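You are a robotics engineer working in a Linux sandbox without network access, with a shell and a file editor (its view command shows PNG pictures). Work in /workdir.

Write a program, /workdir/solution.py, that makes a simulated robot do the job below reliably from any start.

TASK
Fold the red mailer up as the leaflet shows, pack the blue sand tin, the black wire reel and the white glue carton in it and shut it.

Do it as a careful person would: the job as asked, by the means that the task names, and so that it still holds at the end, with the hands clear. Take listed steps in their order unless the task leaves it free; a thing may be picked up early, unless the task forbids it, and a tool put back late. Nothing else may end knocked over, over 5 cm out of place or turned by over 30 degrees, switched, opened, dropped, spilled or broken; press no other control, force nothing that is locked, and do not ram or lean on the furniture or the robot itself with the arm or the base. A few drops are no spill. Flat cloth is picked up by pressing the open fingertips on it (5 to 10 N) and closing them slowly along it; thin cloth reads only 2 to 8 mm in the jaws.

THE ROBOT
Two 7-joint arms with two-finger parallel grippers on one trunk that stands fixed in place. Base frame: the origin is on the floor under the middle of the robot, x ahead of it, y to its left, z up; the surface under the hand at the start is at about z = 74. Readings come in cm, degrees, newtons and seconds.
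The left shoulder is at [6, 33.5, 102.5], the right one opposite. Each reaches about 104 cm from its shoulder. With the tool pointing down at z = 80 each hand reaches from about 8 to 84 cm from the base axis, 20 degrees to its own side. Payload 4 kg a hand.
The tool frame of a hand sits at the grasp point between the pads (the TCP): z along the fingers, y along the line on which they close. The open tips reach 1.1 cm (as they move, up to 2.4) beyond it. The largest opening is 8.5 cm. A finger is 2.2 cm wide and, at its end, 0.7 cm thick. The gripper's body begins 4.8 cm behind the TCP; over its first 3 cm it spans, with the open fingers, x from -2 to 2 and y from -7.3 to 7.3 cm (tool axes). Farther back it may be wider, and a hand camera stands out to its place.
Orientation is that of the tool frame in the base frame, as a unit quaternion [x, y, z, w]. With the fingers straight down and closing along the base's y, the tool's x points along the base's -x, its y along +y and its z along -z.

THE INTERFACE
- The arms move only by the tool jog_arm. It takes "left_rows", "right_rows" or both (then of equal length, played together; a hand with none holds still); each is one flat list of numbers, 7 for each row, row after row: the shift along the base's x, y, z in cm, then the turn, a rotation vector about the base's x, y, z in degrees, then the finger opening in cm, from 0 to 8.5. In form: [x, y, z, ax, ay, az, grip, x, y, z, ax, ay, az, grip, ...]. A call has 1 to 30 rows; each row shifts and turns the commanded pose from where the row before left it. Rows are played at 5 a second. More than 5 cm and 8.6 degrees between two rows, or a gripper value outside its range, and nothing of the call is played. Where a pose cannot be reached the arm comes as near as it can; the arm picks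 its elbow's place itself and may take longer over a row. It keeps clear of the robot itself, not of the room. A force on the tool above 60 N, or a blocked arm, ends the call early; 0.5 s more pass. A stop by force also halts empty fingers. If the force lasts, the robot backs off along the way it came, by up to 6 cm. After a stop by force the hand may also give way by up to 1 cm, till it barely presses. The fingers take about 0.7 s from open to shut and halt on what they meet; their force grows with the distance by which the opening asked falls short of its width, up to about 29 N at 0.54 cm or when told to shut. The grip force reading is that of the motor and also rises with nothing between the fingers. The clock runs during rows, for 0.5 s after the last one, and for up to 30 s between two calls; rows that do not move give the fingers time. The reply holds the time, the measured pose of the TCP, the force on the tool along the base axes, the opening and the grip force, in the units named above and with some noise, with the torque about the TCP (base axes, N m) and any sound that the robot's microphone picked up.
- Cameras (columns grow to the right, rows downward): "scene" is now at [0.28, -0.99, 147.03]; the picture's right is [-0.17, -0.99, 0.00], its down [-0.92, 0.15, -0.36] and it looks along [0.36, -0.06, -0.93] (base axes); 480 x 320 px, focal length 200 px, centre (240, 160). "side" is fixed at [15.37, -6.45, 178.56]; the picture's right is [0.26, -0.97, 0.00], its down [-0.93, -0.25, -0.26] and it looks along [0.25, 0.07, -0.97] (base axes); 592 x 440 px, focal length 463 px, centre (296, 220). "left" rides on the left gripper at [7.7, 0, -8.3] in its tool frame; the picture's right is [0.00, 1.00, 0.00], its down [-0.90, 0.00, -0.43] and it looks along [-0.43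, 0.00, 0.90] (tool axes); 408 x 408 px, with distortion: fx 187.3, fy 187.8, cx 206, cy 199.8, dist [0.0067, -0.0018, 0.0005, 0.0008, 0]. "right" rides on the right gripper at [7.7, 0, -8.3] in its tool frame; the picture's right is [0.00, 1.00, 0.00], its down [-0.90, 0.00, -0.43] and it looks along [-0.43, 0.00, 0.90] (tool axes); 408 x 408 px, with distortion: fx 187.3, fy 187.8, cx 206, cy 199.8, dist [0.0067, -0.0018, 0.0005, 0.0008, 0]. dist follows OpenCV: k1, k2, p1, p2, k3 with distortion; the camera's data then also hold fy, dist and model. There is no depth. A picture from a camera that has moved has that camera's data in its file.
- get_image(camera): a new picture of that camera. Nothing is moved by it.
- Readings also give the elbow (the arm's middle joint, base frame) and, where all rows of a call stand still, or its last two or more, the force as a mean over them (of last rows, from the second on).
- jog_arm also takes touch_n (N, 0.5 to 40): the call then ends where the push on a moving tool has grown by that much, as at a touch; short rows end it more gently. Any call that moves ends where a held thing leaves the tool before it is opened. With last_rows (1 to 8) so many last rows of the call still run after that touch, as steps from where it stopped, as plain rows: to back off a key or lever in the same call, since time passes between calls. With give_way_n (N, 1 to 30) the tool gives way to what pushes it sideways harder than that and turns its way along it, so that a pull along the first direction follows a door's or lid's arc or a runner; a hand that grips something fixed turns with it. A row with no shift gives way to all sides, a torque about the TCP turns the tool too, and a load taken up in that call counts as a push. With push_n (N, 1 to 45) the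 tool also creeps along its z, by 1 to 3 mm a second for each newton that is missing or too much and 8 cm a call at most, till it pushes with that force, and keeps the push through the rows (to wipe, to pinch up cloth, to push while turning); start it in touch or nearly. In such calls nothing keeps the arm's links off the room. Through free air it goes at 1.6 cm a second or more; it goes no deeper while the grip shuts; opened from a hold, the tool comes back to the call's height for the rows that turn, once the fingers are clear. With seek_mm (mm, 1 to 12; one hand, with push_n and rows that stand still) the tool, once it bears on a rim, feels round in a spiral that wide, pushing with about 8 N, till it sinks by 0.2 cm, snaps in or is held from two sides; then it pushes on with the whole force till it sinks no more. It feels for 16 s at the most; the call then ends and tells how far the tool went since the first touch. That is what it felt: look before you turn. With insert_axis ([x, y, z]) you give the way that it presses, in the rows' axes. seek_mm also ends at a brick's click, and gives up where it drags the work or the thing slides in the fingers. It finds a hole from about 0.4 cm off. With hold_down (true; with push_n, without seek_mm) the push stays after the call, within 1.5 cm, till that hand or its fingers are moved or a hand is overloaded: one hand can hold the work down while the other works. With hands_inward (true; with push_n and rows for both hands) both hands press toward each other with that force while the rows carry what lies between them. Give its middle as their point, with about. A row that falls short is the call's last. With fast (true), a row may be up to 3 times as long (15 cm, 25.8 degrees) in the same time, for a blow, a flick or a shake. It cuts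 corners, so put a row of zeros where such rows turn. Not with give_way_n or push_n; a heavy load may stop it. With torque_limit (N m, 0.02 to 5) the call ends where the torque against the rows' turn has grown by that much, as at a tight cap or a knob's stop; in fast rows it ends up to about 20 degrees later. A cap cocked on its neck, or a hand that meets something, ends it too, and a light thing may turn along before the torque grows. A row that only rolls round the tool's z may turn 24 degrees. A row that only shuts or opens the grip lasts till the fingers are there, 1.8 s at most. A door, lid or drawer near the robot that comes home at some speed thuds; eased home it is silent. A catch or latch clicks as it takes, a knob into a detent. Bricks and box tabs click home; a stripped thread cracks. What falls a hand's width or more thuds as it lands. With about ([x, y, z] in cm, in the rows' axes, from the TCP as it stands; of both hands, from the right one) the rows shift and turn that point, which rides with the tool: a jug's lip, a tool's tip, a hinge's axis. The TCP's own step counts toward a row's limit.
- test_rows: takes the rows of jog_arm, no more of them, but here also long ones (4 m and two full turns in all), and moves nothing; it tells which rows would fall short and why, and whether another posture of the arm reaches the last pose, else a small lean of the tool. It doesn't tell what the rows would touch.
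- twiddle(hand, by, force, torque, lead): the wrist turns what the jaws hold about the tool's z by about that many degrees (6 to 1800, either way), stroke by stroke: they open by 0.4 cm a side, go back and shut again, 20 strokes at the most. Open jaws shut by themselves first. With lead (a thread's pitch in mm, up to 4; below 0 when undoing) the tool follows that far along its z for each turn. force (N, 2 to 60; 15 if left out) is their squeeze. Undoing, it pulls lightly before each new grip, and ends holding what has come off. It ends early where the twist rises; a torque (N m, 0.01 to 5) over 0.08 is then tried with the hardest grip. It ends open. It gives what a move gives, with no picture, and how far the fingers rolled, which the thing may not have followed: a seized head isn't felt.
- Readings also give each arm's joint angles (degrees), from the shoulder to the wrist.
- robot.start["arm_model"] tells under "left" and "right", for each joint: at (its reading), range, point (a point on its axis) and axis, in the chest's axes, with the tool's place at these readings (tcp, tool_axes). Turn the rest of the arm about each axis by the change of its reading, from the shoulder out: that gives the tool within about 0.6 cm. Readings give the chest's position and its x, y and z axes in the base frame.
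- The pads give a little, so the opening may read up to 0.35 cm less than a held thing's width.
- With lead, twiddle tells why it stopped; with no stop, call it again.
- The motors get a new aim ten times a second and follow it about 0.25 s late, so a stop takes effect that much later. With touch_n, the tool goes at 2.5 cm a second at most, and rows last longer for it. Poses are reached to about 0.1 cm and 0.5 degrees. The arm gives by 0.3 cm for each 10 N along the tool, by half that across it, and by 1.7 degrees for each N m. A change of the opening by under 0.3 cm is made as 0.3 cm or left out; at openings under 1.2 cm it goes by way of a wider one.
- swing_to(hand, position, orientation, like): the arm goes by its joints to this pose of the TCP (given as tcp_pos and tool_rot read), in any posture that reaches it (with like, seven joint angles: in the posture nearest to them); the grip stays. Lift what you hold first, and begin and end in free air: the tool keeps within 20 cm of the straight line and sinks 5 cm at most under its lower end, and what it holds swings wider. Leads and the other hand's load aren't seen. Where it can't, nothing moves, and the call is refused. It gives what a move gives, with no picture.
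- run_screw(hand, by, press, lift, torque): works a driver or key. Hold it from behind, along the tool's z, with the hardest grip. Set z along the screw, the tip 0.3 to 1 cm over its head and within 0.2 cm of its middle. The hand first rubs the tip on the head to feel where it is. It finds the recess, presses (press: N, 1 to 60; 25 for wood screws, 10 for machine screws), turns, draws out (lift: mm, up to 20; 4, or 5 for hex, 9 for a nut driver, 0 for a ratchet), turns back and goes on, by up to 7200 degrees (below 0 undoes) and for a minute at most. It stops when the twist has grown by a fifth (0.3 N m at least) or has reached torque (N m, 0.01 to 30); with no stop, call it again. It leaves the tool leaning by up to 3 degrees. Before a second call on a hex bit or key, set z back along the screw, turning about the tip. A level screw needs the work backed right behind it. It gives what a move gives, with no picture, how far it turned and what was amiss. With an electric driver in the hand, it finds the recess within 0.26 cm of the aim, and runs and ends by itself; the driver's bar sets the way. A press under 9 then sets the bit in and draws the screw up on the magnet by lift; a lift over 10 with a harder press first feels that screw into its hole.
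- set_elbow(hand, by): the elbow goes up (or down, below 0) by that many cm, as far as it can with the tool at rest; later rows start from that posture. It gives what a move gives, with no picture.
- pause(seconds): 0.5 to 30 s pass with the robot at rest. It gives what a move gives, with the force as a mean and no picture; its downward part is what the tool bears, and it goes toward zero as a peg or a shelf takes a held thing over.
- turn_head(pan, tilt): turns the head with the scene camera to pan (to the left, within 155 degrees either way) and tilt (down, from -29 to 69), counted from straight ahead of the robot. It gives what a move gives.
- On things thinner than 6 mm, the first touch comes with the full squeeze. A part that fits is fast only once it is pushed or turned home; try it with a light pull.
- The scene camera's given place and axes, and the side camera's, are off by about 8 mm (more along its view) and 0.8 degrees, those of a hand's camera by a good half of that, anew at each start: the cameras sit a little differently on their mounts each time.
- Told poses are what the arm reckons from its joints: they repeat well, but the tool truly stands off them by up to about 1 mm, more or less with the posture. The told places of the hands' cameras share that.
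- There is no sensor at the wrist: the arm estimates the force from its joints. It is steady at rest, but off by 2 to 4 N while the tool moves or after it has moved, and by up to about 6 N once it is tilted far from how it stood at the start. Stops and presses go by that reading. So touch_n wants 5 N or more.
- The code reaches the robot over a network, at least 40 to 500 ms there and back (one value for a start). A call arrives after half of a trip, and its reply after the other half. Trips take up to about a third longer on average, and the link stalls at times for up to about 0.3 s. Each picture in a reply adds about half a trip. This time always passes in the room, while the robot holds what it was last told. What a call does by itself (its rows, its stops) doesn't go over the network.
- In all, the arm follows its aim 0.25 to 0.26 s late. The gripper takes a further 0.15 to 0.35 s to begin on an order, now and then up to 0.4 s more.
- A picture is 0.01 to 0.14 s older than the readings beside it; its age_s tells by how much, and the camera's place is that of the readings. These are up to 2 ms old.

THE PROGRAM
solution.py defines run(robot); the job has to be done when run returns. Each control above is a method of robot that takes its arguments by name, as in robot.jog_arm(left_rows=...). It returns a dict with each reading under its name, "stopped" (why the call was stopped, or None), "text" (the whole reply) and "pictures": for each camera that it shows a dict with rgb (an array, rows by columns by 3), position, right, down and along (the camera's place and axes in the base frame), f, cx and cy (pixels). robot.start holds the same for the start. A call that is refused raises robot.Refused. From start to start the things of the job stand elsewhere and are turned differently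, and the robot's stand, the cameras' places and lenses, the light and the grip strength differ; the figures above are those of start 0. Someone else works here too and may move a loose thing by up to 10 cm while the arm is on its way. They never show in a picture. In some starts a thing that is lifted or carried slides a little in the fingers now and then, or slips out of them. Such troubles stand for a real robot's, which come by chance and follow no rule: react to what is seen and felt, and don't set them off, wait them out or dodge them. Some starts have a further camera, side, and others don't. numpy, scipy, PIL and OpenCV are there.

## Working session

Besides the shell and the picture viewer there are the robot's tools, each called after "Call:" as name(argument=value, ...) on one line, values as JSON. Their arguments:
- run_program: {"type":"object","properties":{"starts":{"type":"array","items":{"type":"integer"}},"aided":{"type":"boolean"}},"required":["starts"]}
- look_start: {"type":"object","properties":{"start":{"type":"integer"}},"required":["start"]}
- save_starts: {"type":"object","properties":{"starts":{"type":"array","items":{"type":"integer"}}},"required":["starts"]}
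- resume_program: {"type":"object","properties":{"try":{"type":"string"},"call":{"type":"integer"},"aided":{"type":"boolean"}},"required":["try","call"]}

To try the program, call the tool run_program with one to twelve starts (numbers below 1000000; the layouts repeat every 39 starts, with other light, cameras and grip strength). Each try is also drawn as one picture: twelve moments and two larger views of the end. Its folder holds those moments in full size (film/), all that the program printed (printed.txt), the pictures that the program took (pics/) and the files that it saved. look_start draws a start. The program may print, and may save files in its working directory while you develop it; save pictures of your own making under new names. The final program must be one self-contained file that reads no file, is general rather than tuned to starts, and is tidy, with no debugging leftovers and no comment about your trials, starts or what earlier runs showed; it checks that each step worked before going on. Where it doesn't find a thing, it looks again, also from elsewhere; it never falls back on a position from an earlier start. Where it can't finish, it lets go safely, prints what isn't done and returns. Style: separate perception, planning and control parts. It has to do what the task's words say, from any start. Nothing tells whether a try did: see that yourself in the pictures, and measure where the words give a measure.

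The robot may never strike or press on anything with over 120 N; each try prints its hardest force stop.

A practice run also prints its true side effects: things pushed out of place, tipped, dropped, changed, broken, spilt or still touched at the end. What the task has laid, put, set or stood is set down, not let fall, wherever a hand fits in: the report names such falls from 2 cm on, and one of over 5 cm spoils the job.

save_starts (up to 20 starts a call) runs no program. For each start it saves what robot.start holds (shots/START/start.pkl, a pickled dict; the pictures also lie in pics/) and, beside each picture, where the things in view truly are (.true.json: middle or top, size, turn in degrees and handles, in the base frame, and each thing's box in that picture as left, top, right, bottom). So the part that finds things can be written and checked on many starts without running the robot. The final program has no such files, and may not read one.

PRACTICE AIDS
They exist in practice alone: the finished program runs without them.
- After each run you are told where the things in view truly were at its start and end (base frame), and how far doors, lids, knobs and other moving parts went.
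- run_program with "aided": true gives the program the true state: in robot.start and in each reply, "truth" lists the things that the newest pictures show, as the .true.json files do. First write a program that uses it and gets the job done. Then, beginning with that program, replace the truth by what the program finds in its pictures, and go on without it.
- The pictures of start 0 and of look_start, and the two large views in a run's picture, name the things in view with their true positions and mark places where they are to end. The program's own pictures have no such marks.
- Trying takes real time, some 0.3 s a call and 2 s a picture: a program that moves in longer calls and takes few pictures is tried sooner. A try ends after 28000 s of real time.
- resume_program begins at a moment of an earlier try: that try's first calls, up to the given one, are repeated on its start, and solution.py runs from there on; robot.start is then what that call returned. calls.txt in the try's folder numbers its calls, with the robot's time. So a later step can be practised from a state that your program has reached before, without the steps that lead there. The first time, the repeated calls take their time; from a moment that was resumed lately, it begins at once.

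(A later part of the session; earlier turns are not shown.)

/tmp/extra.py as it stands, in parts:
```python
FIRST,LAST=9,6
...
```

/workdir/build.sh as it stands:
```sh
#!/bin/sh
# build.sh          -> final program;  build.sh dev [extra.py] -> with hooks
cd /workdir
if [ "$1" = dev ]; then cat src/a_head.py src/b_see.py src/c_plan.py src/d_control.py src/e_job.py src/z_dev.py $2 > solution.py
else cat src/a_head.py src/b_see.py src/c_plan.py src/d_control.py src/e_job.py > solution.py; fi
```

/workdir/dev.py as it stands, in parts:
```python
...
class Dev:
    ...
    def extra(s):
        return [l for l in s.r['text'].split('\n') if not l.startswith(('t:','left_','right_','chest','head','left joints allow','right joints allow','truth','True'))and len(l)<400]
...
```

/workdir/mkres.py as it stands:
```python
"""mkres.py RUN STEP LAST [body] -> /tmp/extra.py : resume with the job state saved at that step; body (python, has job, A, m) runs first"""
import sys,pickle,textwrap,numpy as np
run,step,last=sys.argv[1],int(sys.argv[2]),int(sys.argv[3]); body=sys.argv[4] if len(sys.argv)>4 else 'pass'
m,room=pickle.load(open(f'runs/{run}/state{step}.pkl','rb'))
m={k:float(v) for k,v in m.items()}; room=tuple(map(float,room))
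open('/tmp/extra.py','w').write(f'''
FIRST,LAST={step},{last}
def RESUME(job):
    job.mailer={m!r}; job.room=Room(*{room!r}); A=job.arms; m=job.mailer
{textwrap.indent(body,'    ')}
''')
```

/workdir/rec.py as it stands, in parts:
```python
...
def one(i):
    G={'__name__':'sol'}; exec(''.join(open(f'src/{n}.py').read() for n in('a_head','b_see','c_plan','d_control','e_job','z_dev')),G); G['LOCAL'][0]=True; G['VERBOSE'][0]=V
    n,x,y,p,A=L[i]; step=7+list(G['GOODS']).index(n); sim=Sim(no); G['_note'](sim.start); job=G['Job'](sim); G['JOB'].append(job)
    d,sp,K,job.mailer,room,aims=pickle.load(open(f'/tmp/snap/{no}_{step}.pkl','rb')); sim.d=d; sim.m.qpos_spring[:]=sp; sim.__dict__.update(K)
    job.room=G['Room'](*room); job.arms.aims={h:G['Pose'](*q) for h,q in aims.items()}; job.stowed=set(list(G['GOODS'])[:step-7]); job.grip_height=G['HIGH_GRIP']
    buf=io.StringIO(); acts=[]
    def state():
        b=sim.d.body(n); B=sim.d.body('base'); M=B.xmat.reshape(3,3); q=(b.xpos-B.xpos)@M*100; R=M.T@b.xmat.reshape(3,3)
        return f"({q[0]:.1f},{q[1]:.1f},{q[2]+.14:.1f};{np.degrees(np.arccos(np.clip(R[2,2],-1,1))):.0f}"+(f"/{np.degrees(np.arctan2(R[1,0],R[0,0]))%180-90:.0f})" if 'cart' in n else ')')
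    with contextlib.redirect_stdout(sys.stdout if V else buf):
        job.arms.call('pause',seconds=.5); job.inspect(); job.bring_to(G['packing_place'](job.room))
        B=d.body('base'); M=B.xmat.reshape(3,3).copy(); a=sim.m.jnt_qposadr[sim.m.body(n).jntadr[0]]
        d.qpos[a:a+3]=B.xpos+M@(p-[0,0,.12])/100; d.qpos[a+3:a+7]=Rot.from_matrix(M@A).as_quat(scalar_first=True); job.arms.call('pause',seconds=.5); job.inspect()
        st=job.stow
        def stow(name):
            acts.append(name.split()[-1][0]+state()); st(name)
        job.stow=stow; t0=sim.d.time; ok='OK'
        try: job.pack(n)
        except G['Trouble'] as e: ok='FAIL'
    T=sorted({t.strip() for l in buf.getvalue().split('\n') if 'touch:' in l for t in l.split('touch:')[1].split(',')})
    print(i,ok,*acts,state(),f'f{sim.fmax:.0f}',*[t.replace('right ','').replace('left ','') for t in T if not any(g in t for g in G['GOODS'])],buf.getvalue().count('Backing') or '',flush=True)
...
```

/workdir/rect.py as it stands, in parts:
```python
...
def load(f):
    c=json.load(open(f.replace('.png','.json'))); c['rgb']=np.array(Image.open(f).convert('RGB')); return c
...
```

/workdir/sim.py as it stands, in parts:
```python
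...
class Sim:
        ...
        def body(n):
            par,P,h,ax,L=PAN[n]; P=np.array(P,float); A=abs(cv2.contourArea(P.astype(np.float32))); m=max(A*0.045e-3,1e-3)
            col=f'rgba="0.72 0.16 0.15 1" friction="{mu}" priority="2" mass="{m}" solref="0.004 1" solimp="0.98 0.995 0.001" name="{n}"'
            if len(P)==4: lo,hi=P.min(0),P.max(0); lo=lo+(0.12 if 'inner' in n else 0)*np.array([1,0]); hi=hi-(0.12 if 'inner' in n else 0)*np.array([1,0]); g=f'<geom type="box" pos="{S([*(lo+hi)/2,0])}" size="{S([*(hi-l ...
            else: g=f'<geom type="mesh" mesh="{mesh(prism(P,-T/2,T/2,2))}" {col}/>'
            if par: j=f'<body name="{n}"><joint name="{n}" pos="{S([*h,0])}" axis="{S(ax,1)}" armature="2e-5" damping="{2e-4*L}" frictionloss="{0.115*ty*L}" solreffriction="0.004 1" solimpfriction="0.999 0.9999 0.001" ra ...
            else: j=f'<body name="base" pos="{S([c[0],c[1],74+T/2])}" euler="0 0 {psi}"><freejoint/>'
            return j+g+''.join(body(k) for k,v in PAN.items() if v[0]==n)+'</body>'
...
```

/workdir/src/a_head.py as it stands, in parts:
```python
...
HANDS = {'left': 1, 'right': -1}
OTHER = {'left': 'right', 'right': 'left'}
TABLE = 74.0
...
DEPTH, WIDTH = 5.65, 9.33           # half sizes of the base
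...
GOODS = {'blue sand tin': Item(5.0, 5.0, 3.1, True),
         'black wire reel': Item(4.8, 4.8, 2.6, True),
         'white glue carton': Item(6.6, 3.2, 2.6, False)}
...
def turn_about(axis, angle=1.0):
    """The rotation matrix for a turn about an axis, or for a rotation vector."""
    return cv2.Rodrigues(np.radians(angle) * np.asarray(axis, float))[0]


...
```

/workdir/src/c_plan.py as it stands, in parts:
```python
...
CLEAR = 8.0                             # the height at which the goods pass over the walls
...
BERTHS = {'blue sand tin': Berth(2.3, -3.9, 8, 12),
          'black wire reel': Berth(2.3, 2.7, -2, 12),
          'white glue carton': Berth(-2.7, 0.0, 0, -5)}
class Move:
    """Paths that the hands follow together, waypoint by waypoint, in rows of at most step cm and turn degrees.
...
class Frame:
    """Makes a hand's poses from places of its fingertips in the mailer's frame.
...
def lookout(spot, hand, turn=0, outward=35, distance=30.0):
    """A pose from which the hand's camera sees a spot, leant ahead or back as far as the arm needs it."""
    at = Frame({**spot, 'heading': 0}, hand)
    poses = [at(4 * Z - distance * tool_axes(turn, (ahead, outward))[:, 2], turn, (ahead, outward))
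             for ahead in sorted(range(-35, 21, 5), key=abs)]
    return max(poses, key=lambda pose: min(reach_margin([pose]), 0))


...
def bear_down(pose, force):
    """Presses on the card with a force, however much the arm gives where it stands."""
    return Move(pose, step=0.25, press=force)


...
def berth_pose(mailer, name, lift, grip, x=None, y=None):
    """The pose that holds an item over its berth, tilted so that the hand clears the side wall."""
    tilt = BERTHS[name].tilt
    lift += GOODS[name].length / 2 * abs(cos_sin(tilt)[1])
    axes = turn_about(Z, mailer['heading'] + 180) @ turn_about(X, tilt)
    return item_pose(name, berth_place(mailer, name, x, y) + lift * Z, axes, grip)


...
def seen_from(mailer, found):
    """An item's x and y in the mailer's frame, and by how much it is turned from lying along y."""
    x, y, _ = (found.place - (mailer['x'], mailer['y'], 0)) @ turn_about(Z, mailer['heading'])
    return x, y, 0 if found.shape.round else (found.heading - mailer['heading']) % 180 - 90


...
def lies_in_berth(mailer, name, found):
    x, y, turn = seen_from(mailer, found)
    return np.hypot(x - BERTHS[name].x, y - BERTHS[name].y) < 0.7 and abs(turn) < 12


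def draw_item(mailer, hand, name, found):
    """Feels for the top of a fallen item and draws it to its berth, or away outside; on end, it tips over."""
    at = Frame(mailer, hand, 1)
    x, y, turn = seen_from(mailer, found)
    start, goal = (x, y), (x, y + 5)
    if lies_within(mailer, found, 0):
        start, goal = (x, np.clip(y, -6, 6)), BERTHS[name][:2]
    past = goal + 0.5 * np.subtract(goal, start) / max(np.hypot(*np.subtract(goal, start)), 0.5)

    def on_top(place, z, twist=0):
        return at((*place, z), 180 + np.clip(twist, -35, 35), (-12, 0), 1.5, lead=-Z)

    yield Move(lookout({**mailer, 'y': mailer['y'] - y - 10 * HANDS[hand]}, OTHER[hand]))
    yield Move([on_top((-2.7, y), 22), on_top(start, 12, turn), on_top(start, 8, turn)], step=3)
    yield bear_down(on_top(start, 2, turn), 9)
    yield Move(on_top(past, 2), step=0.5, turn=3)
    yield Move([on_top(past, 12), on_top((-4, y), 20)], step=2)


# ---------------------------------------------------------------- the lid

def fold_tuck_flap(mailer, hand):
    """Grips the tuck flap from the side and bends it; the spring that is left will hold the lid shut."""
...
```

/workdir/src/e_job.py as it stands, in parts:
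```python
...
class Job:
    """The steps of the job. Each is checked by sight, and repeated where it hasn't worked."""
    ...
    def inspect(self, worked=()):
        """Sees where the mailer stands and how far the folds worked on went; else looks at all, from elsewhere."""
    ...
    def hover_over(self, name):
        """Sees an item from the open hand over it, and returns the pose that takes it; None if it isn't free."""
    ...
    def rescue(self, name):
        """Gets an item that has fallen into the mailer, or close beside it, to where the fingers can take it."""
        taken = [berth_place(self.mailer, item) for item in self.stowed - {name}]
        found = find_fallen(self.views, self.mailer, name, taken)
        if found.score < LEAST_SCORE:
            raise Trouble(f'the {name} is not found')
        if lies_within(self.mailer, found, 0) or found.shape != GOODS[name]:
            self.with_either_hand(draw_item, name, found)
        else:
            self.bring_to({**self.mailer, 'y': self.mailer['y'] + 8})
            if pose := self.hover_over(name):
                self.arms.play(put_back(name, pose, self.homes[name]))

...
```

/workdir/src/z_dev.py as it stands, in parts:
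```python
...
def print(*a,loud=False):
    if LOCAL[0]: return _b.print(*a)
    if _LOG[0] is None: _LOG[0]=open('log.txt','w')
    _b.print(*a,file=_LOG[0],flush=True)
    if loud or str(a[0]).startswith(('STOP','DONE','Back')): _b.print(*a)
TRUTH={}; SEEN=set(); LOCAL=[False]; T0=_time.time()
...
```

```bash
cd /workdir; export OMP_NUM_THREADS=1; python - <<'E'
def sub(p,a,b):
    s=open(p).read(); assert s.count(a)==1,(p,a,s.count(a)); open(p,'w').write(s.replace(a,b))
p='src/c_plan.py'
sub(p,"""
    def on_top(place, z, twist=0):
        return at((*place, z), 180 + np.clip(twist, -35, 35), (-12, 0), 1.5, lead=-Z)
""","""    grip = 1.5 * (found.shape.length > 2 * found.shape.width)       # two fingers steer a long thing

    def on_top(place, z, twist=0):
        return at((*place, z), 180 + np.clip(twist, -35, 35), (-12, 0), grip, lead=-Z)
""")
sub('rec.py',"        B=d.body('base');","        job.hover_over(n); job.inspect()\n        B=d.body('base');")
E
timeout 560 python rec.py 22 16 23 28 36 37 29 119 124 197 198 203 205 221 223 2>&1 | cut -c1-300
```

```text
16 OK t(-2.4,12.3,1.5;0) t(18.4,28.7,2.5;0) (2.3,-3.8,1.8;0) f19 
23 OK t(-2.0,15.6,1.5;180) t(18.4,28.7,2.5;180) (2.3,-3.8,1.8;180) f19 
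28 FAIL t(-3.0,6.7,2.8;90) t(0.3,-5.8,2.8;90) t(2.9,-3.6,2.8;90) t(1.7,-3.0,2.8;90) t(1.4,-3.7,2.8;90) t(2.8,-4.0,2.8;90) t(-0.7,-4.4,2.8;90) t(2.5,-3.8,2.8;90) t(1.8,-3.1,2.8;90) t(1.5,-3.9,2.8;90) (3.0,-3.9,2.8;90) f14 3
36 OK t(2.7,4.7,2.8;90) t(2.5,1.9,1.8;180) t(2.3,-3.5,1.8;180) (2.4,-3.7,1.8;180) f20 
37 FAIL t(-3.0,6.5,2.8;90) t(2.6,-1.9,2.8;90) t(1.7,-3.7,2.8;90) t(3.0,-4.0,2.8;90) t(2.9,-3.5,2.8;90) t(2.9,-3.9,2.8;90) t(2.6,-3.4,2.8;90) t(1.0,-2.7,2.8;90) t(1.9,-4.1,2.8;90) t(2.9,-3.6,2.8;90) (-3.0,-2.9,2.8;90) f23 6
29 OK t(-2.7,2.5,1.8;180) t(1.7,-3.1,1.8;180) t(2.4,-4.0,1.8;180) (2.3,-3.7,1.8;180) f20 
119 OK r(-2.7,12.1,1.3;0) r(11.4,25.6,2.3;0) (2.3,2.7,1.6;0) f5 
124 OK r(-2.6,14.9,1.3;180) r(11.4,25.6,2.3;180) (2.3,2.7,1.6;180) f5 
197 OK c(-8.1,12.1,1.6;90/-35) c(4.9,22.8,2.6;90/23) (-2.7,0.0,1.9;90/0) f14 
198 OK c(4.1,13.7,1.6;90/-71) c(5.0,22.8,2.6;90/23) (-2.6,0.0,1.9;90/0) f23 camera~lid wing 
203 OK c(-3.2,12.8,3.3;90/79) c(-2.1,18.3,1.3;180/7) (-2.7,0.0,1.6;180/0) f19 
/workdir/sim.py:172: RuntimeWarning: invalid value encountered in arccos
  b=d.body(n); M=b.xmat.reshape(3,3); out.append(dict(name='red mailer' if n=='base' else n,centre=list(np.round(b.xpos*100,1)),yaw=round(np.degrees(np.arctan2(M[1,0],M[0,0])))-(90 if n=='base' else 0),tilt=round(np.degrees(np.arccos(min(1,M[2,2]))))))
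Traceback (most recent call last):
  File "/workdir/rec.py", line 34, in <module>
    [one(i) for i in I]
     ~~~^^^
  File "/workdir/rec.py", line 24, in one
    try: job.pack(n)
         ~~~~~~~~^^^
  File "<string>", line 1593, in pack
  File "<string>", line 1428, in achieve
  File "<string>", line 1593, in <lambda>
  File "/workdir/rec.py", line 22, in stow
    acts.append(name.split()[-1][0]+state()); st(name)
                                              ~~^^^^^^
  File "<string>", line 1583, in stow
  File "<string>", line 1571, in rescue
  File "<string>", line 1442, in with_either_hand
  File "<string>", line 1714, in play
  File "<string>", line 1256, in play
  File "<string>", line 1717, in make
  File "<string>", line 1262, in make
  File "<string>", line 1268, in follow
  File "<string>", line 1302, in jog
  File "<string>", line 1626, in call
  File "<string>", line 1199, in call
  File "/workdir/sim.py", line 156, in jog_arm
    s.run(0.5); return s.reply(stop)
                       ~~~~~~~^^^^^^
  File "/workdir/sim.py", line 182, in reply
    r=dict(t=s.d.time,stopped=stop,text='\n'.join(txt or['t:']),truth=s.truth(),pictures={}); s.touch={}; s.warn=set(); s.click=False
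                                                                      ~~~~~~~^^
  File "/workdir/sim.py", line 172, in truth
    b=d.body(n); M=b.xmat.reshape(3,3); out.append(dict(name='red mailer' if n=='base' else n,centre=list(np.round(b.xpos*100,1)),yaw=round(np.degrees(np.arctan2(M[1,0],M[0,0])))-(90 if n=='base' else 0),tilt=round(np.degrees(np.arccos(min(1,M[2,2]))))))
                                                                                                                                                                                                                 ~~~~~^^^^^^^^^^^^^^^^^^^^^^^^^^^^^^^^^^^^^^
ValueError: cannot convert float NaN to integer
```

```bash
cd /workdir; export OMP_NUM_THREADS=1; sed -i 's/np.arccos(min(1,M\[2,2\]))/np.arccos(np.clip(M[2,2],-1,1))/' sim.py; sed -i "s/'y': self.mailer\['y'\] + 8})/'y': self.mailer['y'] + 10})/" src/e_job.py
timeout 570 python rec.py 22 198 205 206 208 210 217 221 223 225 132 144 31 40 2>&1 | cut -c1-300
```

```text
198 OK c(4.1,13.7,1.6;90/-71) c(5.0,22.9,2.6;90/23) (-2.6,0.0,1.9;90/-0) f19 
205 OK c(-2.8,12.1,3.3;90/79) c(-3.5,18.5,1.3;180/8) (-2.7,0.0,1.6;180/0) f16 
206 OK c(-7.3,10.9,1.6;90/-78) c(4.9,22.8,2.6;90/23) (-2.7,0.0,1.9;90/-0) f19 
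208 OK c(2.3,11.2,1.6;90/83) c(4.9,22.8,2.6;90/23) (-2.7,0.0,1.9;90/-0) f19 
210 OK c(-2.7,11.4,3.3;90/79) c(-2.7,16.1,1.3;180/1) c(5.0,22.9,2.3;180/23) (-2.6,-0.0,1.6;180/-0) f14 
217 FAIL c(-1.7,0.4,1.9;90/57) c(-2.0,0.4,1.9;90/57) c(-2.0,0.4,1.9;90/57) c(-2.0,0.4,1.9;90/57) c(-2.0,0.4,1.9;90/57) c(-2.0,0.4,1.9;90/57) c(-2.0,0.4,1.9;90/56) c(-2.0,0.4,1.9;90/56) c(-2.0,0.4,1.9;90/56) c(-2.1,0.3,1.9;90/56) (-2.1,0.3,1.9;90/56) f13 
221 FAIL c(-2.8,3.1,3.6;90/62) c(-2.2,1.0,3.6;90/-75) c(-2.3,0.9,3.6;90/-88) c(-2.6,0.9,3.6;90/-75) c(-2.8,0.6,3.6;90/-76) c(-2.7,0.5,3.6;90/89) c(-2.7,0.4,3.6;90/77) c(-2.7,0.3,3.6;90/85) c(-2.7,0.3,3.6;90/-77) c(-2.8,0.3,3.6;90/88) (-2.8,0.3,3.6;90/80) f14 
223 OK c(-3.6,3.3,3.6;90/69) c(-3.8,-1.9,1.6;180/-0) c(-2.5,0.3,1.6;180/-0) (-2.6,-0.0,1.6;180/0) f17 
225 OK c(-1.7,4.9,1.6;0/-0) c(-2.7,-0.4,1.6;0/0) (-2.6,0.0,1.6;0/-0) f16 
132 OK r(-2.7,9.3,7.4;0) r(-2.7,14.8,1.3;180) r(11.4,25.6,2.3;180) (2.3,2.7,1.6;180) f19 
144 OK r(-2.7,5.2,1.6;0) r(2.4,2.7,1.6;0) (2.3,2.7,1.6;0) f15 
31 OK t(-3.0,0.2,1.8;180) t(1.8,-3.4,1.8;180) (2.3,-3.7,1.8;180) f20 
40 OK t(-2.7,4.9,1.8;0) t(1.6,-2.7,1.8;0) t(2.3,-4.0,1.8;0) (2.4,-3.7,1.8;0) f24 
```

```bash
cd /workdir; export OMP_NUM_THREADS=1; python - <<'E'
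def span(p,a,b,new):
    s=open(p).read(); i=s.index(a); j=s.index(b,i); open(p,'w').write(s[:i]+new+s[j:])
p='src/c_plan.py'
span(p,"def draw_item","# ---------------------------------------------------------------- the lid",'''def draw_item(mailer, hand, name, found):
    """Feels for the top of a fallen item and draws it to its berth; one that stands on end is tipped over."""
    at, berth = Frame(mailer, hand, 1), np.array(BERTHS[name][:2])
    x, y, turn = seen_from(mailer, found)
    if found.shape == GOODS[name]:
        start, grip = np.array([x, np.clip(y, -6, 6)]), 0.0 if found.shape.round else 1.5
        goal = berth + 0.7 * (berth - start) / max(np.linalg.norm(berth - start), 0.7)
    else:
        way = -1 if 0 < y < WIDTH else 1
        start, goal, grip, turn = (x, y + 0.6 * way), (berth[0], y + 5.5 * way), 0.0, 0

    def on_top(place, z, twist=0):
        return at((*place, z), 180 + np.clip(twist, -35, 35), (-12, 0), grip, lead=-Z)

    yield Move(lookout({**mailer, 'y': mailer['y'] - y - 10 * HANDS[hand]}, OTHER[hand]))
    yield Move([on_top((-2.7, y), 22), on_top(start, 12, turn), on_top(start, 8, turn)], step=3)
    yield bear_down(on_top(start, 2, turn), 9)
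    yield Move(on_top(goal, 2), step=0.5, turn=3)
    yield Move([on_top(goal, 12), on_top((-4, y), 20)], step=2)


''')
E
timeout 570 python rec.py 22 203 205 210 212 221 223 211 29 40 135 2>&1 | cut -c1-300
```

```text
203 OK c(-3.2,12.8,3.3;90/79) c(-3.0,19.1,1.3;180/18) (-2.7,0.0,1.6;180/0) f15 
205 OK c(-2.8,12.1,3.3;90/79) c(-2.5,16.9,1.3;180/-1) (-2.6,0.0,1.6;180/0) f14 
210 OK c(-2.7,11.4,3.3;90/79) c(-2.7,16.1,1.3;180/1) c(5.0,22.9,2.3;180/23) (-2.6,-0.0,1.6;180/-0) f14 
212 OK c(-2.9,6.4,3.6;90/73) c(-2.7,2.6,1.6;180/3) c(-2.6,-0.5,1.6;180/1) (-2.7,0.0,1.6;180/-0) f21 
221 OK c(-2.8,3.1,3.6;90/62) c(-2.4,-0.6,3.6;90/84) c(-2.6,3.0,1.6;0/2) c(-2.8,-0.5,1.6;0/0) (-2.8,0.0,1.6;0/-0) f17 
223 OK c(-3.6,3.3,3.6;90/69) c(-3.2,-0.4,1.6;180/9) c(-2.2,0.4,1.6;180/4) (-2.7,-0.0,1.6;180/0) f14 
211 OK c(-2.3,1.1,1.6;180/5) c(-2.8,-0.4,1.6;180/2) (-2.6,0.0,1.6;180/-0) f16 
29 OK t(-2.7,2.5,1.8;180) t(1.8,-3.3,1.8;180) t(2.5,-4.1,1.8;180) (2.3,-3.7,1.8;180) f20 
40 OK t(-2.7,4.9,1.8;0) t(1.7,-2.9,1.8;0) t(2.4,-4.2,1.8;0) (2.3,-3.7,1.8;0) f25 
135 OK r(-0.8,3.7,1.6;180) r(2.6,2.6,1.6;180) t(2.4,2.7,1.6;180) (2.4,2.7,1.6;180) f20 
```

```bash
cd /workdir; cat > dropx.py <<'E'
"""dropx.py RUN LAST 'drops' : extra.py that lets each good fall at these (x,y) of the box frame, once each, and runs steps 7..LAST"""
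import sys,subprocess
run,last,ds=sys.argv[1:4]
subprocess.run(['python','mkres.py',run,'7',last])
open('/tmp/extra.py','a').write(f'''
_fetch=fetch; _D=dict(zip(GOODS,{ds}))
def fetch(mailer,name,pose):
    moves=list(_fetch(mailer,name,pose))
    if not _D[name]: return moves
    g=GOODS[name].length-.5; p=berth_pose(mailer,name,CLEAR,g,*_D[name].pop(0))
    return moves[:-1]+[Move([berth_pose(mailer,name,CLEAR,g,-2.7,21),p],step=3),Move(p._replace(grip=8.5),wait=1.5)]
_stow=Job.stow
def stow(self,name):
    t=TRUTH[name]; m=self.mailer; print('STOW',name,np.round((np.array(t['centre'])-[m['x'],m['y'],TABLE])@turn_about(Z,m['heading']),1),t['yaw'],t['tilt'],loud=True); _stow(self,name)
Job.stow=stow
''')
subprocess.run(['./build.sh','dev','/tmp/extra.py'])
E
python dropx.py 041_start177 9 '([(-2.7,1.5)],[(-2.7,13)],[(-2.7,6.6)])'
```

```text
(no output)
```

Call:
resume_program(try="041_start177", call=195, aided=true)

```text
start 177: the program crashed; ended at 435 s after 0 calls; force stops 0; side effects: none; picture: runs/044_start177/film.png
truly, at the start (base frame, cm): red mailer middle [44.9, 11.8, 74.1], turned -71.0 degrees; blue sand tin middle [51.0, -18.8, 76.5], turned 98.0 degrees; red mailer inside top [45.3, 11.9, 74.3], turned -71.0 degrees; black wire reel middle [43.5, -19.9, 76.3], turned 98.0 degrees; white glue carton middle [36.5, -20.9, 76.3], turned 98.0 degrees; red mailer left back ear middle [49.1, 25.4, 74.1], turned to 0.0 degrees (shut 90.0, open 0.0); red mailer back wall middle [53.0, 14.6, 74.1], turned to -0.0 degrees (shut 90.0, open 0.0); red mailer left outer wall middle [40.9, 23.3, 74.1], turned to -0.0 degrees (shut 90.0, open 0.0); red mailer left lid wing middle [57.6, 27.1, 74.1], turned to 0.0 degrees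 (shut 90.0, open 0.0); red mailer lid middle [60.9, 17.3, 74.1], turned to -0.0 degrees (shut 90.0, open 0.0); red mailer left wall top middle [39.8, 26.4, 74.1], turned to 0.0 degrees (shut 90.0, open 0.0); red mailer left inner wall middle [38.8, 29.4, 74.1], turned to 0.0 degrees (shut 90.0, open 0.0); red mailer left front ear middle [33.2, 19.8, 74.1], turned to -0.0 degrees (shut 90.0, open 0.0); refill goods board middle [43.9, -19.8, 74.5], turned 98.0 degrees; red mailer front wall middle [36.9, 9.0, 74.1], turned to 0.0 degrees (shut 90.0, open 0.0); red mailer right back ear middle [56.6, 3.7, 74.1], turned to 0.0 degrees (shut 90.0, open 0.0)
truly, at the end (base frame, cm): red mailer middle [49.5, 11.7, 74.1], turned 90.0 degrees; blue sand tin middle [51.1, -17.9, 76.5], turned 101.0 degrees; red mailer inside top [49.1, 11.7, 74.3], turned 90.0 degrees; black wire reel middle [43.5, -19.9, 76.3], turned 98.0 degrees; white glue carton middle [36.5, -20.9, 76.3], turned 98.0 degrees; red mailer right lid wing middle [43.7, 22.0, 85.5], turned to 1.0 degrees (shut 90.0, open 0.0); red mailer left lid wing middle [43.9, 1.3, 85.5], turned to 4.1 degrees (shut 90.0, open 0.0); red mailer tuck flap middle [43.6, 11.6, 93.5], turned to 0.4 degrees (shut 90.0, open 0.0); red mailer right wall top middle [49.4, 20.7, 80.0], turned to 89.8 degrees (shut 90.0, open 0.0); red mailer left wall top middle [49.5, 2.6, 80.0], turned to 88.7 degrees (shut 90.0, open 0.0); red mailer lid middle [43.7, 11.6, 85.4], turned to -0.5 degrees (shut 90.0, open 0.0); red mailer right outer wall middle [49.4, 21.0, 77.1], turned to 89.5 degrees (shut 90.0, open 0.0); red mailer left outer wall middle [49.5, 2.3, 77.1], turned to 89.5 degrees (shut 90.0, open 0.0); red mailer right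 inner wall middle [49.4, 20.3, 77.1], turned to 89.5 degrees (shut 90.0, open 0.0); red mailer left inner wall middle [49.5, 3.0, 77.1], turned to 90.6 degrees (shut 90.0, open 0.0); refill goods board middle [43.9, -19.8, 74.5], turned 98.0 degrees
truly, parts that move: red mailer left back ear turns from 90 (shut) to 0 (open) degrees: 0 at the start, 0 to 0 on the way, 0 at the end; red mailer back wall turns from 90 (shut) to 0 (open) degrees: -0 at the start, -0 to -0 on the way, -0 at the end; red mailer left outer wall turns from 90 (shut) to 0 (open) degrees: -0 at the start, -0 to 89.5 on the way, 89.5 at the end; red mailer left lid wing turns from 90 (shut) to 0 (open) degrees: 0 at the start, 0 to 4.1 on the way, 4.1 at the end; red mailer lid turns from 90 (shut) to 0 (open) degrees: -0 at the start, -0.5 to -0 on the way, -0.5 at the end; red mailer left wall top turns from 90 (shut) to 0 (open) degrees: 0 at the start, 0 to 88.7 on the way, 88.7 at the end; red mailer left inner wall turns from 90 (shut) to 0 (open) degrees: 0 at the start, 0 to 90.6 on the way, 90.6 at the end; red mailer left front ear turns from 90 (shut) to 0 (open) degrees: -0 at the start, -0 to -0 on the way, -0 at the end
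STOW blue sand tin [-1.5 29.6  2.5] 101.0 0
  return _methods._mean(a, axis=axis, dtype=dtype,
  ret = ret.dtype.type(ret / rcount)
Traceback (most recent call last):
  File "solution.py", line 1706, in run
    try: step()
         ~~~~^^
  File "solution.py", line 1594, in pack
    self.achieve(lambda _: self.stow(astray()[0]), {}, lambda: not astray(), packing_place(self.room), tries=10)
    ~~~~~~~~~~~~^^^^^^^^^^^^^^^^^^^^^^^^^^^^^^^^^^^^^^^^^^^^^^^^^^^^^^^^^^^^^^^^^^^^^^^^^^^^^^^^^^^^^^^^^^^^^^^^
  File "solution.py", line 1429, in achieve
    act(attempt)
    ~~~^^^^^^^^^
  File "solution.py", line 1594, in <lambda>
    self.achieve(lambda _: self.stow(astray()[0]), {}, lambda: not astray(), packing_place(self.room), tries=10)
                           ~~~~~~~~~^^^^^^^^^^^^^
  File "solution.py", line 1751, in stow
    t=TRUTH[name]; m=self.mailer; print('STOW',name,np.round((np.array(t['centre'])-[m['x'],m['y'],TABLE])@turn_about(Z,m['heading']),1),t['yaw'],t['tilt'],loud=True); _stow(self,name)
                                                                                                                                                                        ~~~~~^^^^^^^^^^^
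  File "solution.py", line 1579, in stow
    if found := self.in_berth(name):
                ~~~~~~~~~~~~~^^^^^^
  File "solution.py", line 1549, in in_berth
    found = match_item(self.views, self.mailer, name, GOODS[name], square_round(berth, 2), 0.15, berth[2])
  File "solution.py", line 1670, in match_item
    f=_find(views,mounts,name,shape,region,cell,level,*a)
  File "solution.py", line 423, in match_item
    scores = scores[:, rim:-rim, rim:-rim]
             ~~~~~~^^^^^^^^^^^^^^^^^^^^^^^
IndexError: invalid index to scalar variable.
```

```bash
cd /workdir; sed -i "s/run,'7',last\])/run,'7',last,'job.inspect()'])/" dropx.py; python dropx.py 041_start177 9 '([(-2.7,1.5)],[(-2.7,13)],[(-2.7,6.6)])'
```

```text
(no output)
```

Call:
resume_program(try="041_start177", call=195, aided=true)

```text
start 177: the program ran to its end; ended at 961 s after 343 calls; force stops 0; side effects: none; picture: runs/045_start177/film.png
truly, at the start (base frame, cm): red mailer middle [44.9, 11.8, 74.1], turned -71.0 degrees; blue sand tin middle [51.0, -18.8, 76.5], turned 98.0 degrees; red mailer inside top [45.3, 11.9, 74.3], turned -71.0 degrees; black wire reel middle [43.5, -19.9, 76.3], turned 98.0 degrees; white glue carton middle [36.5, -20.9, 76.3], turned 98.0 degrees; red mailer left back ear middle [49.1, 25.4, 74.1], turned to 0.0 degrees (shut 90.0, open 0.0); red mailer back wall middle [53.0, 14.6, 74.1], turned to -0.0 degrees (shut 90.0, open 0.0); red mailer left outer wall middle [40.9, 23.3, 74.1], turned to -0.0 degrees (shut 90.0, open 0.0); red mailer left lid wing middle [57.6, 27.1, 74.1], turned to 0.0 degrees (shut 90.0, open 0.0); red mailer lid middle [60.9, 17.3, 74.1], turned to -0.0 degrees (shut 90.0, open 0.0); red mailer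 left wall top middle [39.8, 26.4, 74.1], turned to 0.0 degrees (shut 90.0, open 0.0); red mailer left inner wall middle [38.8, 29.4, 74.1], turned to 0.0 degrees (shut 90.0, open 0.0); red mailer left front ear middle [33.2, 19.8, 74.1], turned to -0.0 degrees (shut 90.0, open 0.0); refill goods board middle [43.9, -19.8, 74.5], turned 98.0 degrees; red mailer front wall middle [36.9, 9.0, 74.1], turned to 0.0 degrees (shut 90.0, open 0.0); red mailer right back ear middle [56.6, 3.7, 74.1], turned to 0.0 degrees (shut 90.0, open 0.0)
truly, at the end (base frame, cm): red mailer middle [49.8, 9.1, 74.1], turned 90.0 degrees; blue sand tin middle [47.5, 13.3, 75.8], turned 82.0 degrees; red mailer inside top [49.4, 9.1, 74.3], turned 90.0 degrees; black wire reel middle [47.4, 6.7, 75.6], turned 45.0 degrees; white glue carton middle [52.5, 9.4, 75.6], turned -90.0 degrees; red mailer left lid wing middle [44.1, -1.1, 85.5], turned to 4.1 degrees (shut 90.0, open 0.0); red mailer right lid wing middle [44.1, 19.5, 85.5], turned to 0.9 degrees (shut 90.0, open 0.0); red mailer tuck flap middle [43.9, 9.2, 93.5], turned to 0.4 degrees (shut 90.0, open 0.0); red mailer left wall top middle [49.7, 0.1, 80.0], turned to 88.7 degrees (shut 90.0, open 0.0); red mailer right wall top middle [49.9, 18.2, 80.0], turned to 89.8 degrees (shut 90.0, open 0.0); red mailer lid middle [44.0, 9.2, 85.4], turned to -0.5 degrees (shut 90.0, open 0.0); red mailer left outer wall middle [49.7, -0.2, 77.1], turned to 89.5 degrees (shut 90.0, open 0.0); red mailer left inner wall middle [49.7, 0.5, 77.1], turned to 90.6 degrees (shut 90.0, open 0.0); red mailer right outer wall middle [49.9, 18.5, 77.1], turned to 89.5 degrees (shut 90.0, open 0.0); red mailer right inner wall middle [49.9,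 17.8, 77.1], turned to 89.5 degrees (shut 90.0, open 0.0); refill goods board middle [43.9, -19.8, 74.5], turned 98.0 degrees
truly, parts that move: red mailer left back ear turns from 90 (shut) to 0 (open) degrees: 0 at the start, 0 to 0 on the way, 0 at the end; red mailer back wall turns from 90 (shut) to 0 (open) degrees: -0 at the start, -0 to 89.6 on the way, 89.6 at the end; red mailer left outer wall turns from 90 (shut) to 0 (open) degrees: -0 at the start, -0 to 89.5 on the way, 89.5 at the end; red mailer left lid wing turns from 90 (shut) to 0 (open) degrees: 0 at the start, 0 to 4.1 on the way, 4.1 at the end; red mailer lid turns from 90 (shut) to 0 (open) degrees: -0 at the start, -4.4 to -0 on the way, -0.5 at the end; red mailer left wall top turns from 90 (shut) to 0 (open) degrees: 0 at the start, 0 to 88.7 on the way, 88.7 at the end; red mailer left inner wall turns from 90 (shut) to 0 (open) degrees: 0 at the start, 0 to 90.6 on the way, 90.6 at the end; red mailer left front ear turns from 90 (shut) to 0 (open) degrees: -0 at the start, -0 to 89.5 on the way, 89.5 at the end
STOW blue sand tin [-1.5 29.6  2.5] 101.0 0
Backing off: the blue sand tin is not in the hand
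STOW blue sand tin [-2.5  1.5  1.8] 83.0 0
STOW blue sand tin [ 2.2 -4.   1.8] 85.0 0
STOW black wire reel [ 6.6 31.8  2.3] 98.0 0
Backing off: the black wire reel is not in the hand
STOW black wire reel [-2.2 12.2  1.3] 65.0 0
STOW black wire reel [ 5.7 30.3  2.3] 65.0 0
STOW white glue carton [12.8 31.3  2.3] 98.0 0
Backing off: the white glue carton is not in the hand
STOW white glue carton [-2.5  3.2  3.6] -48.0 90
STOW white glue carton [-2.3 -1.4  1.6] -88.0 180
STOW white glue carton [-2.4 -1.   1.6] -89.0 180
STOW white glue carton [-2.7 -0.5  1.6] -89.0 180
DONE t=961
```

```bash
cd /workdir; grep -v "^    0 t=" runs/045_start177/log.txt | cut -c1-150 | tail -75
```

```text
STOW white glue carton [12.8 31.3  2.3] 98.0 0
  carton c0.2 [ 36.5 -21.   75. ] s=0.72 err[-0.  -0.1  0. ] 0
  carton c0.1 [ 36.5 -20.8  75. ] s=0.85 err[0.  0.1 0. ] 0
   t=720 Q6 right 12
    1 t=720 R(12.8,31.2,2.7)F(0,-2,0)
   t=722 Q6 right 12
    2 t=722 R(12.7,31.2,2.1)F(1,-2,-1)g6.57
    3 t=724 R(12.7,31.2,9.4)F(0,-1,-2)g6.57
    4 t=727 R(-2.9,6.5,9.3)F(1,-2,-1)g6.57
    5 t=729 R(-2.8,6.6,10.0)F(2,-2,-1)
Backing off: the white glue carton is not in the hand
 see2 t=735 (49.3,10.4,180) q=0.94 err(0.04,0.09,-0.1) 
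  tin c0.15 [47.  14.5 74.3] s=0.97 err[-0.   0.1 -0. ]
  reel c0.15 [47.   7.9 74.3] s=0.73 err[ 0.1  0.1 -0. ]
  tin c0.15 [47.  14.5 74.3] s=0.97 err[-0.   0.1 -0. ]
  reel c0.15 [47.   7.9 74.3] s=0.73 err[ 0.1  0.1 -0. ]
STOW white glue carton [-2.5  3.2  3.6] -48.0 90
  carton c0.2 [ 52.9 -17.2  74. ] s=0.32 err[  1.1 -24.4  -0.3] -34 tilt90
  carton c0.2 [ 52.9 -20.   74. ] s=0.35 err[  1.1 -27.2  -0.3] -34 tilt90
  carton c0.1 [ 53.5 -17.8  74. ] s=0.24 err[  1.7 -25.   -0.3] -34 tilt90
  carton c0.15 [51.8  7.1 74. ] s=0.86 EDGE err[-0.  -0.1 -0.3] 58 tilt90
    1 t=783 L(-1.4,2.7,8.2)F(0,-1,0)
    2 t=788 L(-1.5,2.7,7.0)F(3,-2,13)
    3 t=791 L(-1.7,-2.2,6.4)F(0,0,1)
    4 t=793 L(-2.9,3.2,20.2)F(1,0,0)
 see2 t=795 (49.3,10.4,180) q=0.94 err(0.03,0.13,-0.0) lid=6/-0
  tin c0.15 [47.  14.6 74.3] s=0.96 err[-0.   0.2 -0. ]
  reel c0.15 [46.8  8.  74.3] s=0.74 err[-0.1  0.2 -0. ]
  tin c0.15 [47.  14.6 74.3] s=0.96 err[-0.   0.2 -0. ]
  reel c0.15 [46.8  8.  74.3] s=0.74 err[-0.1  0.2 -0. ]
STOW white glue carton [-2.3 -1.4  1.6] -88.0 180
  carton c0.15 [51.7 11.9 74.3] s=0.91 err[ 0.1  0.1 -0. ] -2 tilt180
  carton c0.2 [ 53.3 -19.8  74. ] s=0.36 err[  1.7 -31.6  -0.3] 6 tilt180
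  carton c0.1 [ 51.5 -16.3  74. ] s=0.25 err[ -0.1 -28.1  -0.3] -86 tilt180
  carton c0.2 [ 52.9 -20.   74. ] s=0.36 err[  1.3 -31.8  -0.3] 6 tilt180
  carton c0.1 [ 53.5 -17.7  74. ] s=0.24 err[  1.9 -29.5  -0.3] 6 tilt180
  carton c0.2 [ 53.7 -19.6  74. ] s=0.32 err[  2.1 -31.4  -0.3] 6 tilt180
  carton c0.15 [51.6 12.  74. ] s=0.90 err[ 0.   0.2 -0.3] -2 tilt180
  carton c0.15 [52.2 12.3 74. ] s=0.43 EDGE err[ 0.6  0.5 -0.3] -86 tilt180
    1 t=850 L(-1.2,-1.6,8.2)F(1,0,0)
    2 t=867 L(-1.3,-1.6,3.0)F(4,-1,12)
    3 t=869 L(-2.0,0.6,3.0)F(1,-4,14) box(-0.4,1.1,0.0)
    4 t=872 L(-3.0,-1.6,20.2)F(0,-1,1)
 see2 t=874 (49.7,9.4,180) q=0.93 err(0.01,0.10,-0.4) lid=6/-0
  tin c0.15 [47.4 13.6 74.3] s=0.97 err[-0.   0.2 -0. ]
  reel c0.15 [47.2  7.  74.3] s=0.72 err[-0.1  0.1 -0. ]
  tin c0.15 [47.4 13.6 74.3] s=0.97 err[-0.   0.2 -0. ]
  reel c0.15 [47.2  7.  74.3] s=0.72 err[-0.1  0.1 -0. ]
STOW white glue carton [-2.4 -1.   1.6] -89.0 180
  carton c0.15 [52.1 10.5 74.3] s=0.92 err[-0.   0.1 -0. ] -1 tilt180
  carton c0.2 [ 53.3 -17.6  74. ] s=0.34 err[  1.2 -28.   -0.3] 7 tilt180
  carton c0.2 [ 52.9 -20.   74. ] s=0.35 err[  0.8 -30.4  -0.3] 7 tilt180
  carton c0.15 [52.  10.5 74. ] s=0.91 err[-0.1  0.1 -0.3] -1 tilt180
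  carton c0.15 [52.6 11.1 74. ] s=0.43 EDGE err[ 0.5  0.7 -0.3] -89 tilt180
    1 t=916 L(-1.2,-1.3,8.3)F(0,0,2)
    2 t=934 L(-1.2,-1.2,3.0)F(3,-2,11)
    3 t=935 L(-2.0,0.2,3.1)F(3,-5,11) box(-0.1,0.3,0.4)
    4 t=938 L(-2.9,-1.2,20.3)F(0,0,1)
 see2 t=940 (49.8,9.2,180) q=0.95 err(-0.05,0.13,-0.5) lid=6/-0
  tin c0.15 [47.4 13.4 74.3] s=0.97 err[-0.1  0.1 -0. ]
  reel c0.15 [47.2  6.8 74.3] s=0.70 err[-0.2  0.1 -0. ]
  tin c0.15 [47.4 13.4 74.3] s=0.97 err[-0.1  0.1 -0. ]
  reel c0.15 [47.2  6.8 74.3] s=0.70 err[-0.2  0.1 -0. ]
STOW white glue carton [-2.7 -0.5  1.6] -89.0 180
  carton c0.15 [52.6  9.8 74.3] s=0.92 err[ 0.1  0.1 -0. ] -1 tilt180
    1 t=946 R(-2.9,-0.6,5.2)F(1,-1,-1)
    2 t=948 R(-2.9,-0.6,1.7)F(1,-1,0)
    3 t=950 R(-2.9,-0.6,1.4)F(1,-1,0)g6.57
    4 t=951 R(-2.9,-0.6,5.4)F(1,-1,-2)g6.57
    1 t=958 R(-2.8,20.9,9.6)F(1,-2,0)
 see2 t=961 (49.8,9.2,180) q=0.96 err(-0.02,0.12,-0.4) lid=6/-0
  tin c0.15 [47.5 13.4 74.3] s=0.97 err[-0.   0.1 -0. ]
  reel c0.15 [47.3  6.8 74.3] s=0.72 err[-0.1  0.1 -0. ]
  carton c0.15 [52.6  9.5 74.3] s=0.92 err[ 0.1  0.1 -0. ] 0 tilt180
DONE t=961
```

View /workdir/runs/045_start177/film.png

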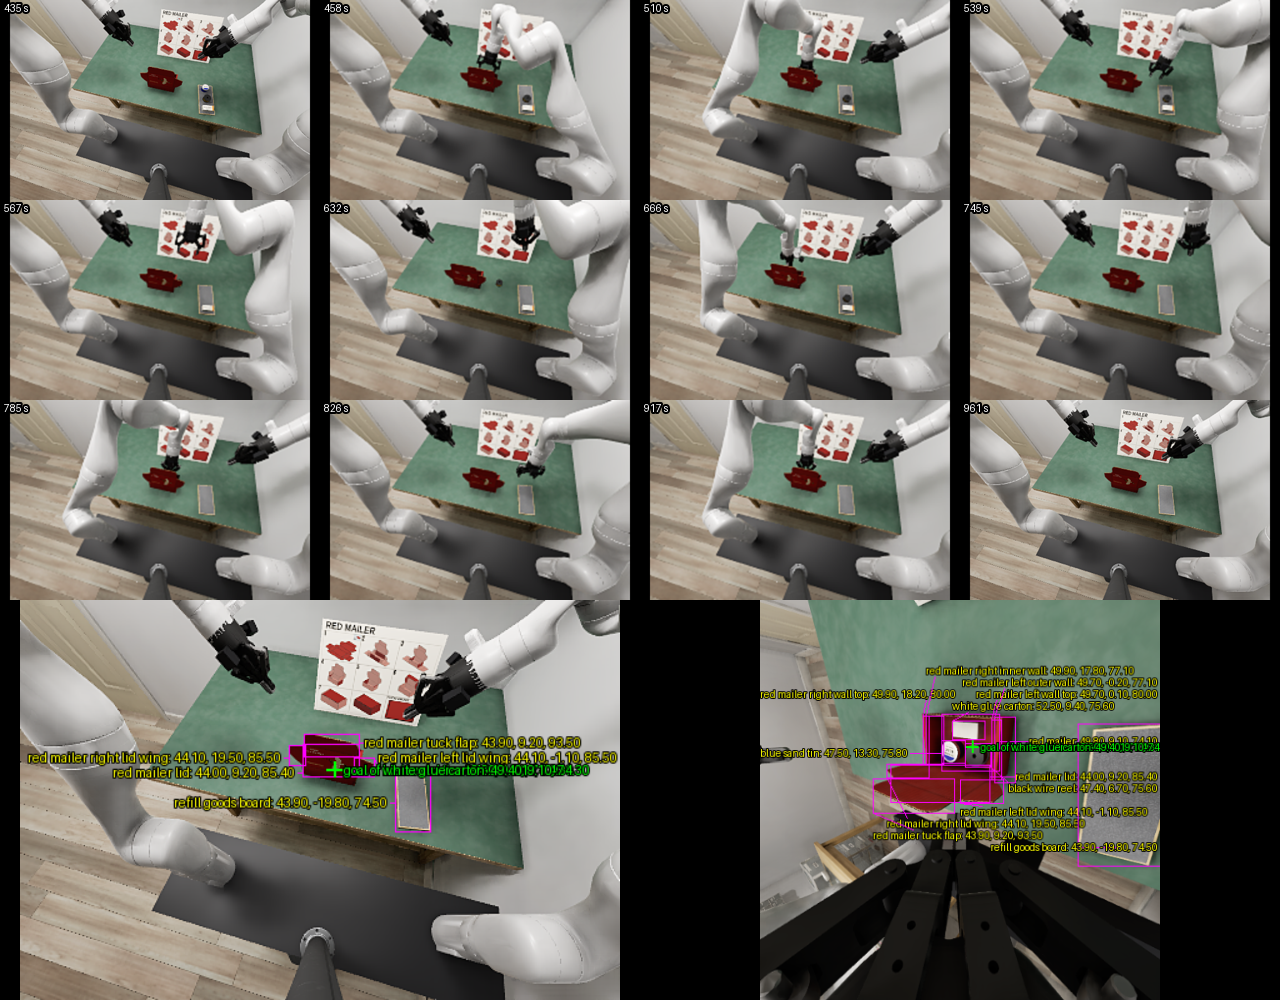

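```bash
cd /workdir; export OMP_NUM_THREADS=1; cp -r src src_v3a; cat > evb.py <<'E'
import sys,pickle,glob,numpy as np,collections
G={}; exec(''.join(open(f'/workdir/src/{n}.py').read() for n in('a_head','b_see','c_plan')),G); G['cv2'].setNumThreads(1)
R=collections.defaultdict(list)
for f in sorted(f for r in sys.argv[1:] for f in glob.glob(f'runs/{r}*/*track.pkl')):
    if '177' in f and '041' in f: continue
    raws,(m0,w,m),T,SEEN=pickle.load(open(f,'rb'))
    if len(raws)<2 or min(m['left outer wall'],m['right outer wall'])<80 or m['tuck flap']>20: continue
    V=[G['View'](*r) for r in raws]
    for n in G['GOODS']:
        if n not in T: continue
        b=G['berth_place'](m,n); r=G['match_item'](V,m,n,G['GOODS'][n],G['square_round'](b,2),0.15,b[2]); x,y,t=G['seen_from'](m,r)
        there=np.hypot(*(np.array(T[n]['centre'])-b)[:2])<3
        R[n,there].append((r.score,np.hypot(x-G['BERTHS'][n].x,y-G['BERTHS'][n].y),abs(t),f[5:]))
for k,v in sorted(R.items()):
    A=np.array([o[:3] for o in v]); print(k,len(v),'score',A[:,0].min().round(2),A[:,0].max().round(2),*(['off',np.percentile(A[:,1],[50,90,100]).round(2),'turn',A[:,2].max().round(),[(round(o[1],2),o[3]) for o in v if o[1]>.55]] if k[1] else []))
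E
time timeout 570 python evb.py 035 040 041
```

```text
('black wire reel', np.False_) 90 score 0.0 0.0
('black wire reel', np.True_) 84 score 0.66 0.79 off [0.35 0.51 0.56] turn 0.0 [(np.float64(0.56), '035_start137/036_track.pkl'), (np.float64(0.56), '041_start182/040_track.pkl')]
('blue sand tin', np.False_) 54 score 0.0 0.0
('blue sand tin', np.True_) 120 score 0.81 0.98 off [0.22 0.4  0.45] turn 0.0 []
('white glue carton', np.False_) 123 score 0.0 0.08
('white glue carton', np.True_) 51 score 0.88 0.93 off [0.22 0.35 0.43] turn 2.0 []
real	1m10.618s
user	1m9.248s
sys	0m0.472s
```

```bash
cd /workdir; sed -i 's/BERTHS\[name\].y) < 0.7 and abs(turn) < 12/BERTHS[name].y) < 0.8 and abs(turn) < 12/' src/c_plan.py; ./build.sh; python lint.py; awk 'length>120' solution.py; cp solution.py final_v3.py; ./build.sh dev; rm -rf src_v3a; cp -r src src_v3
```

```text
unused def run
```

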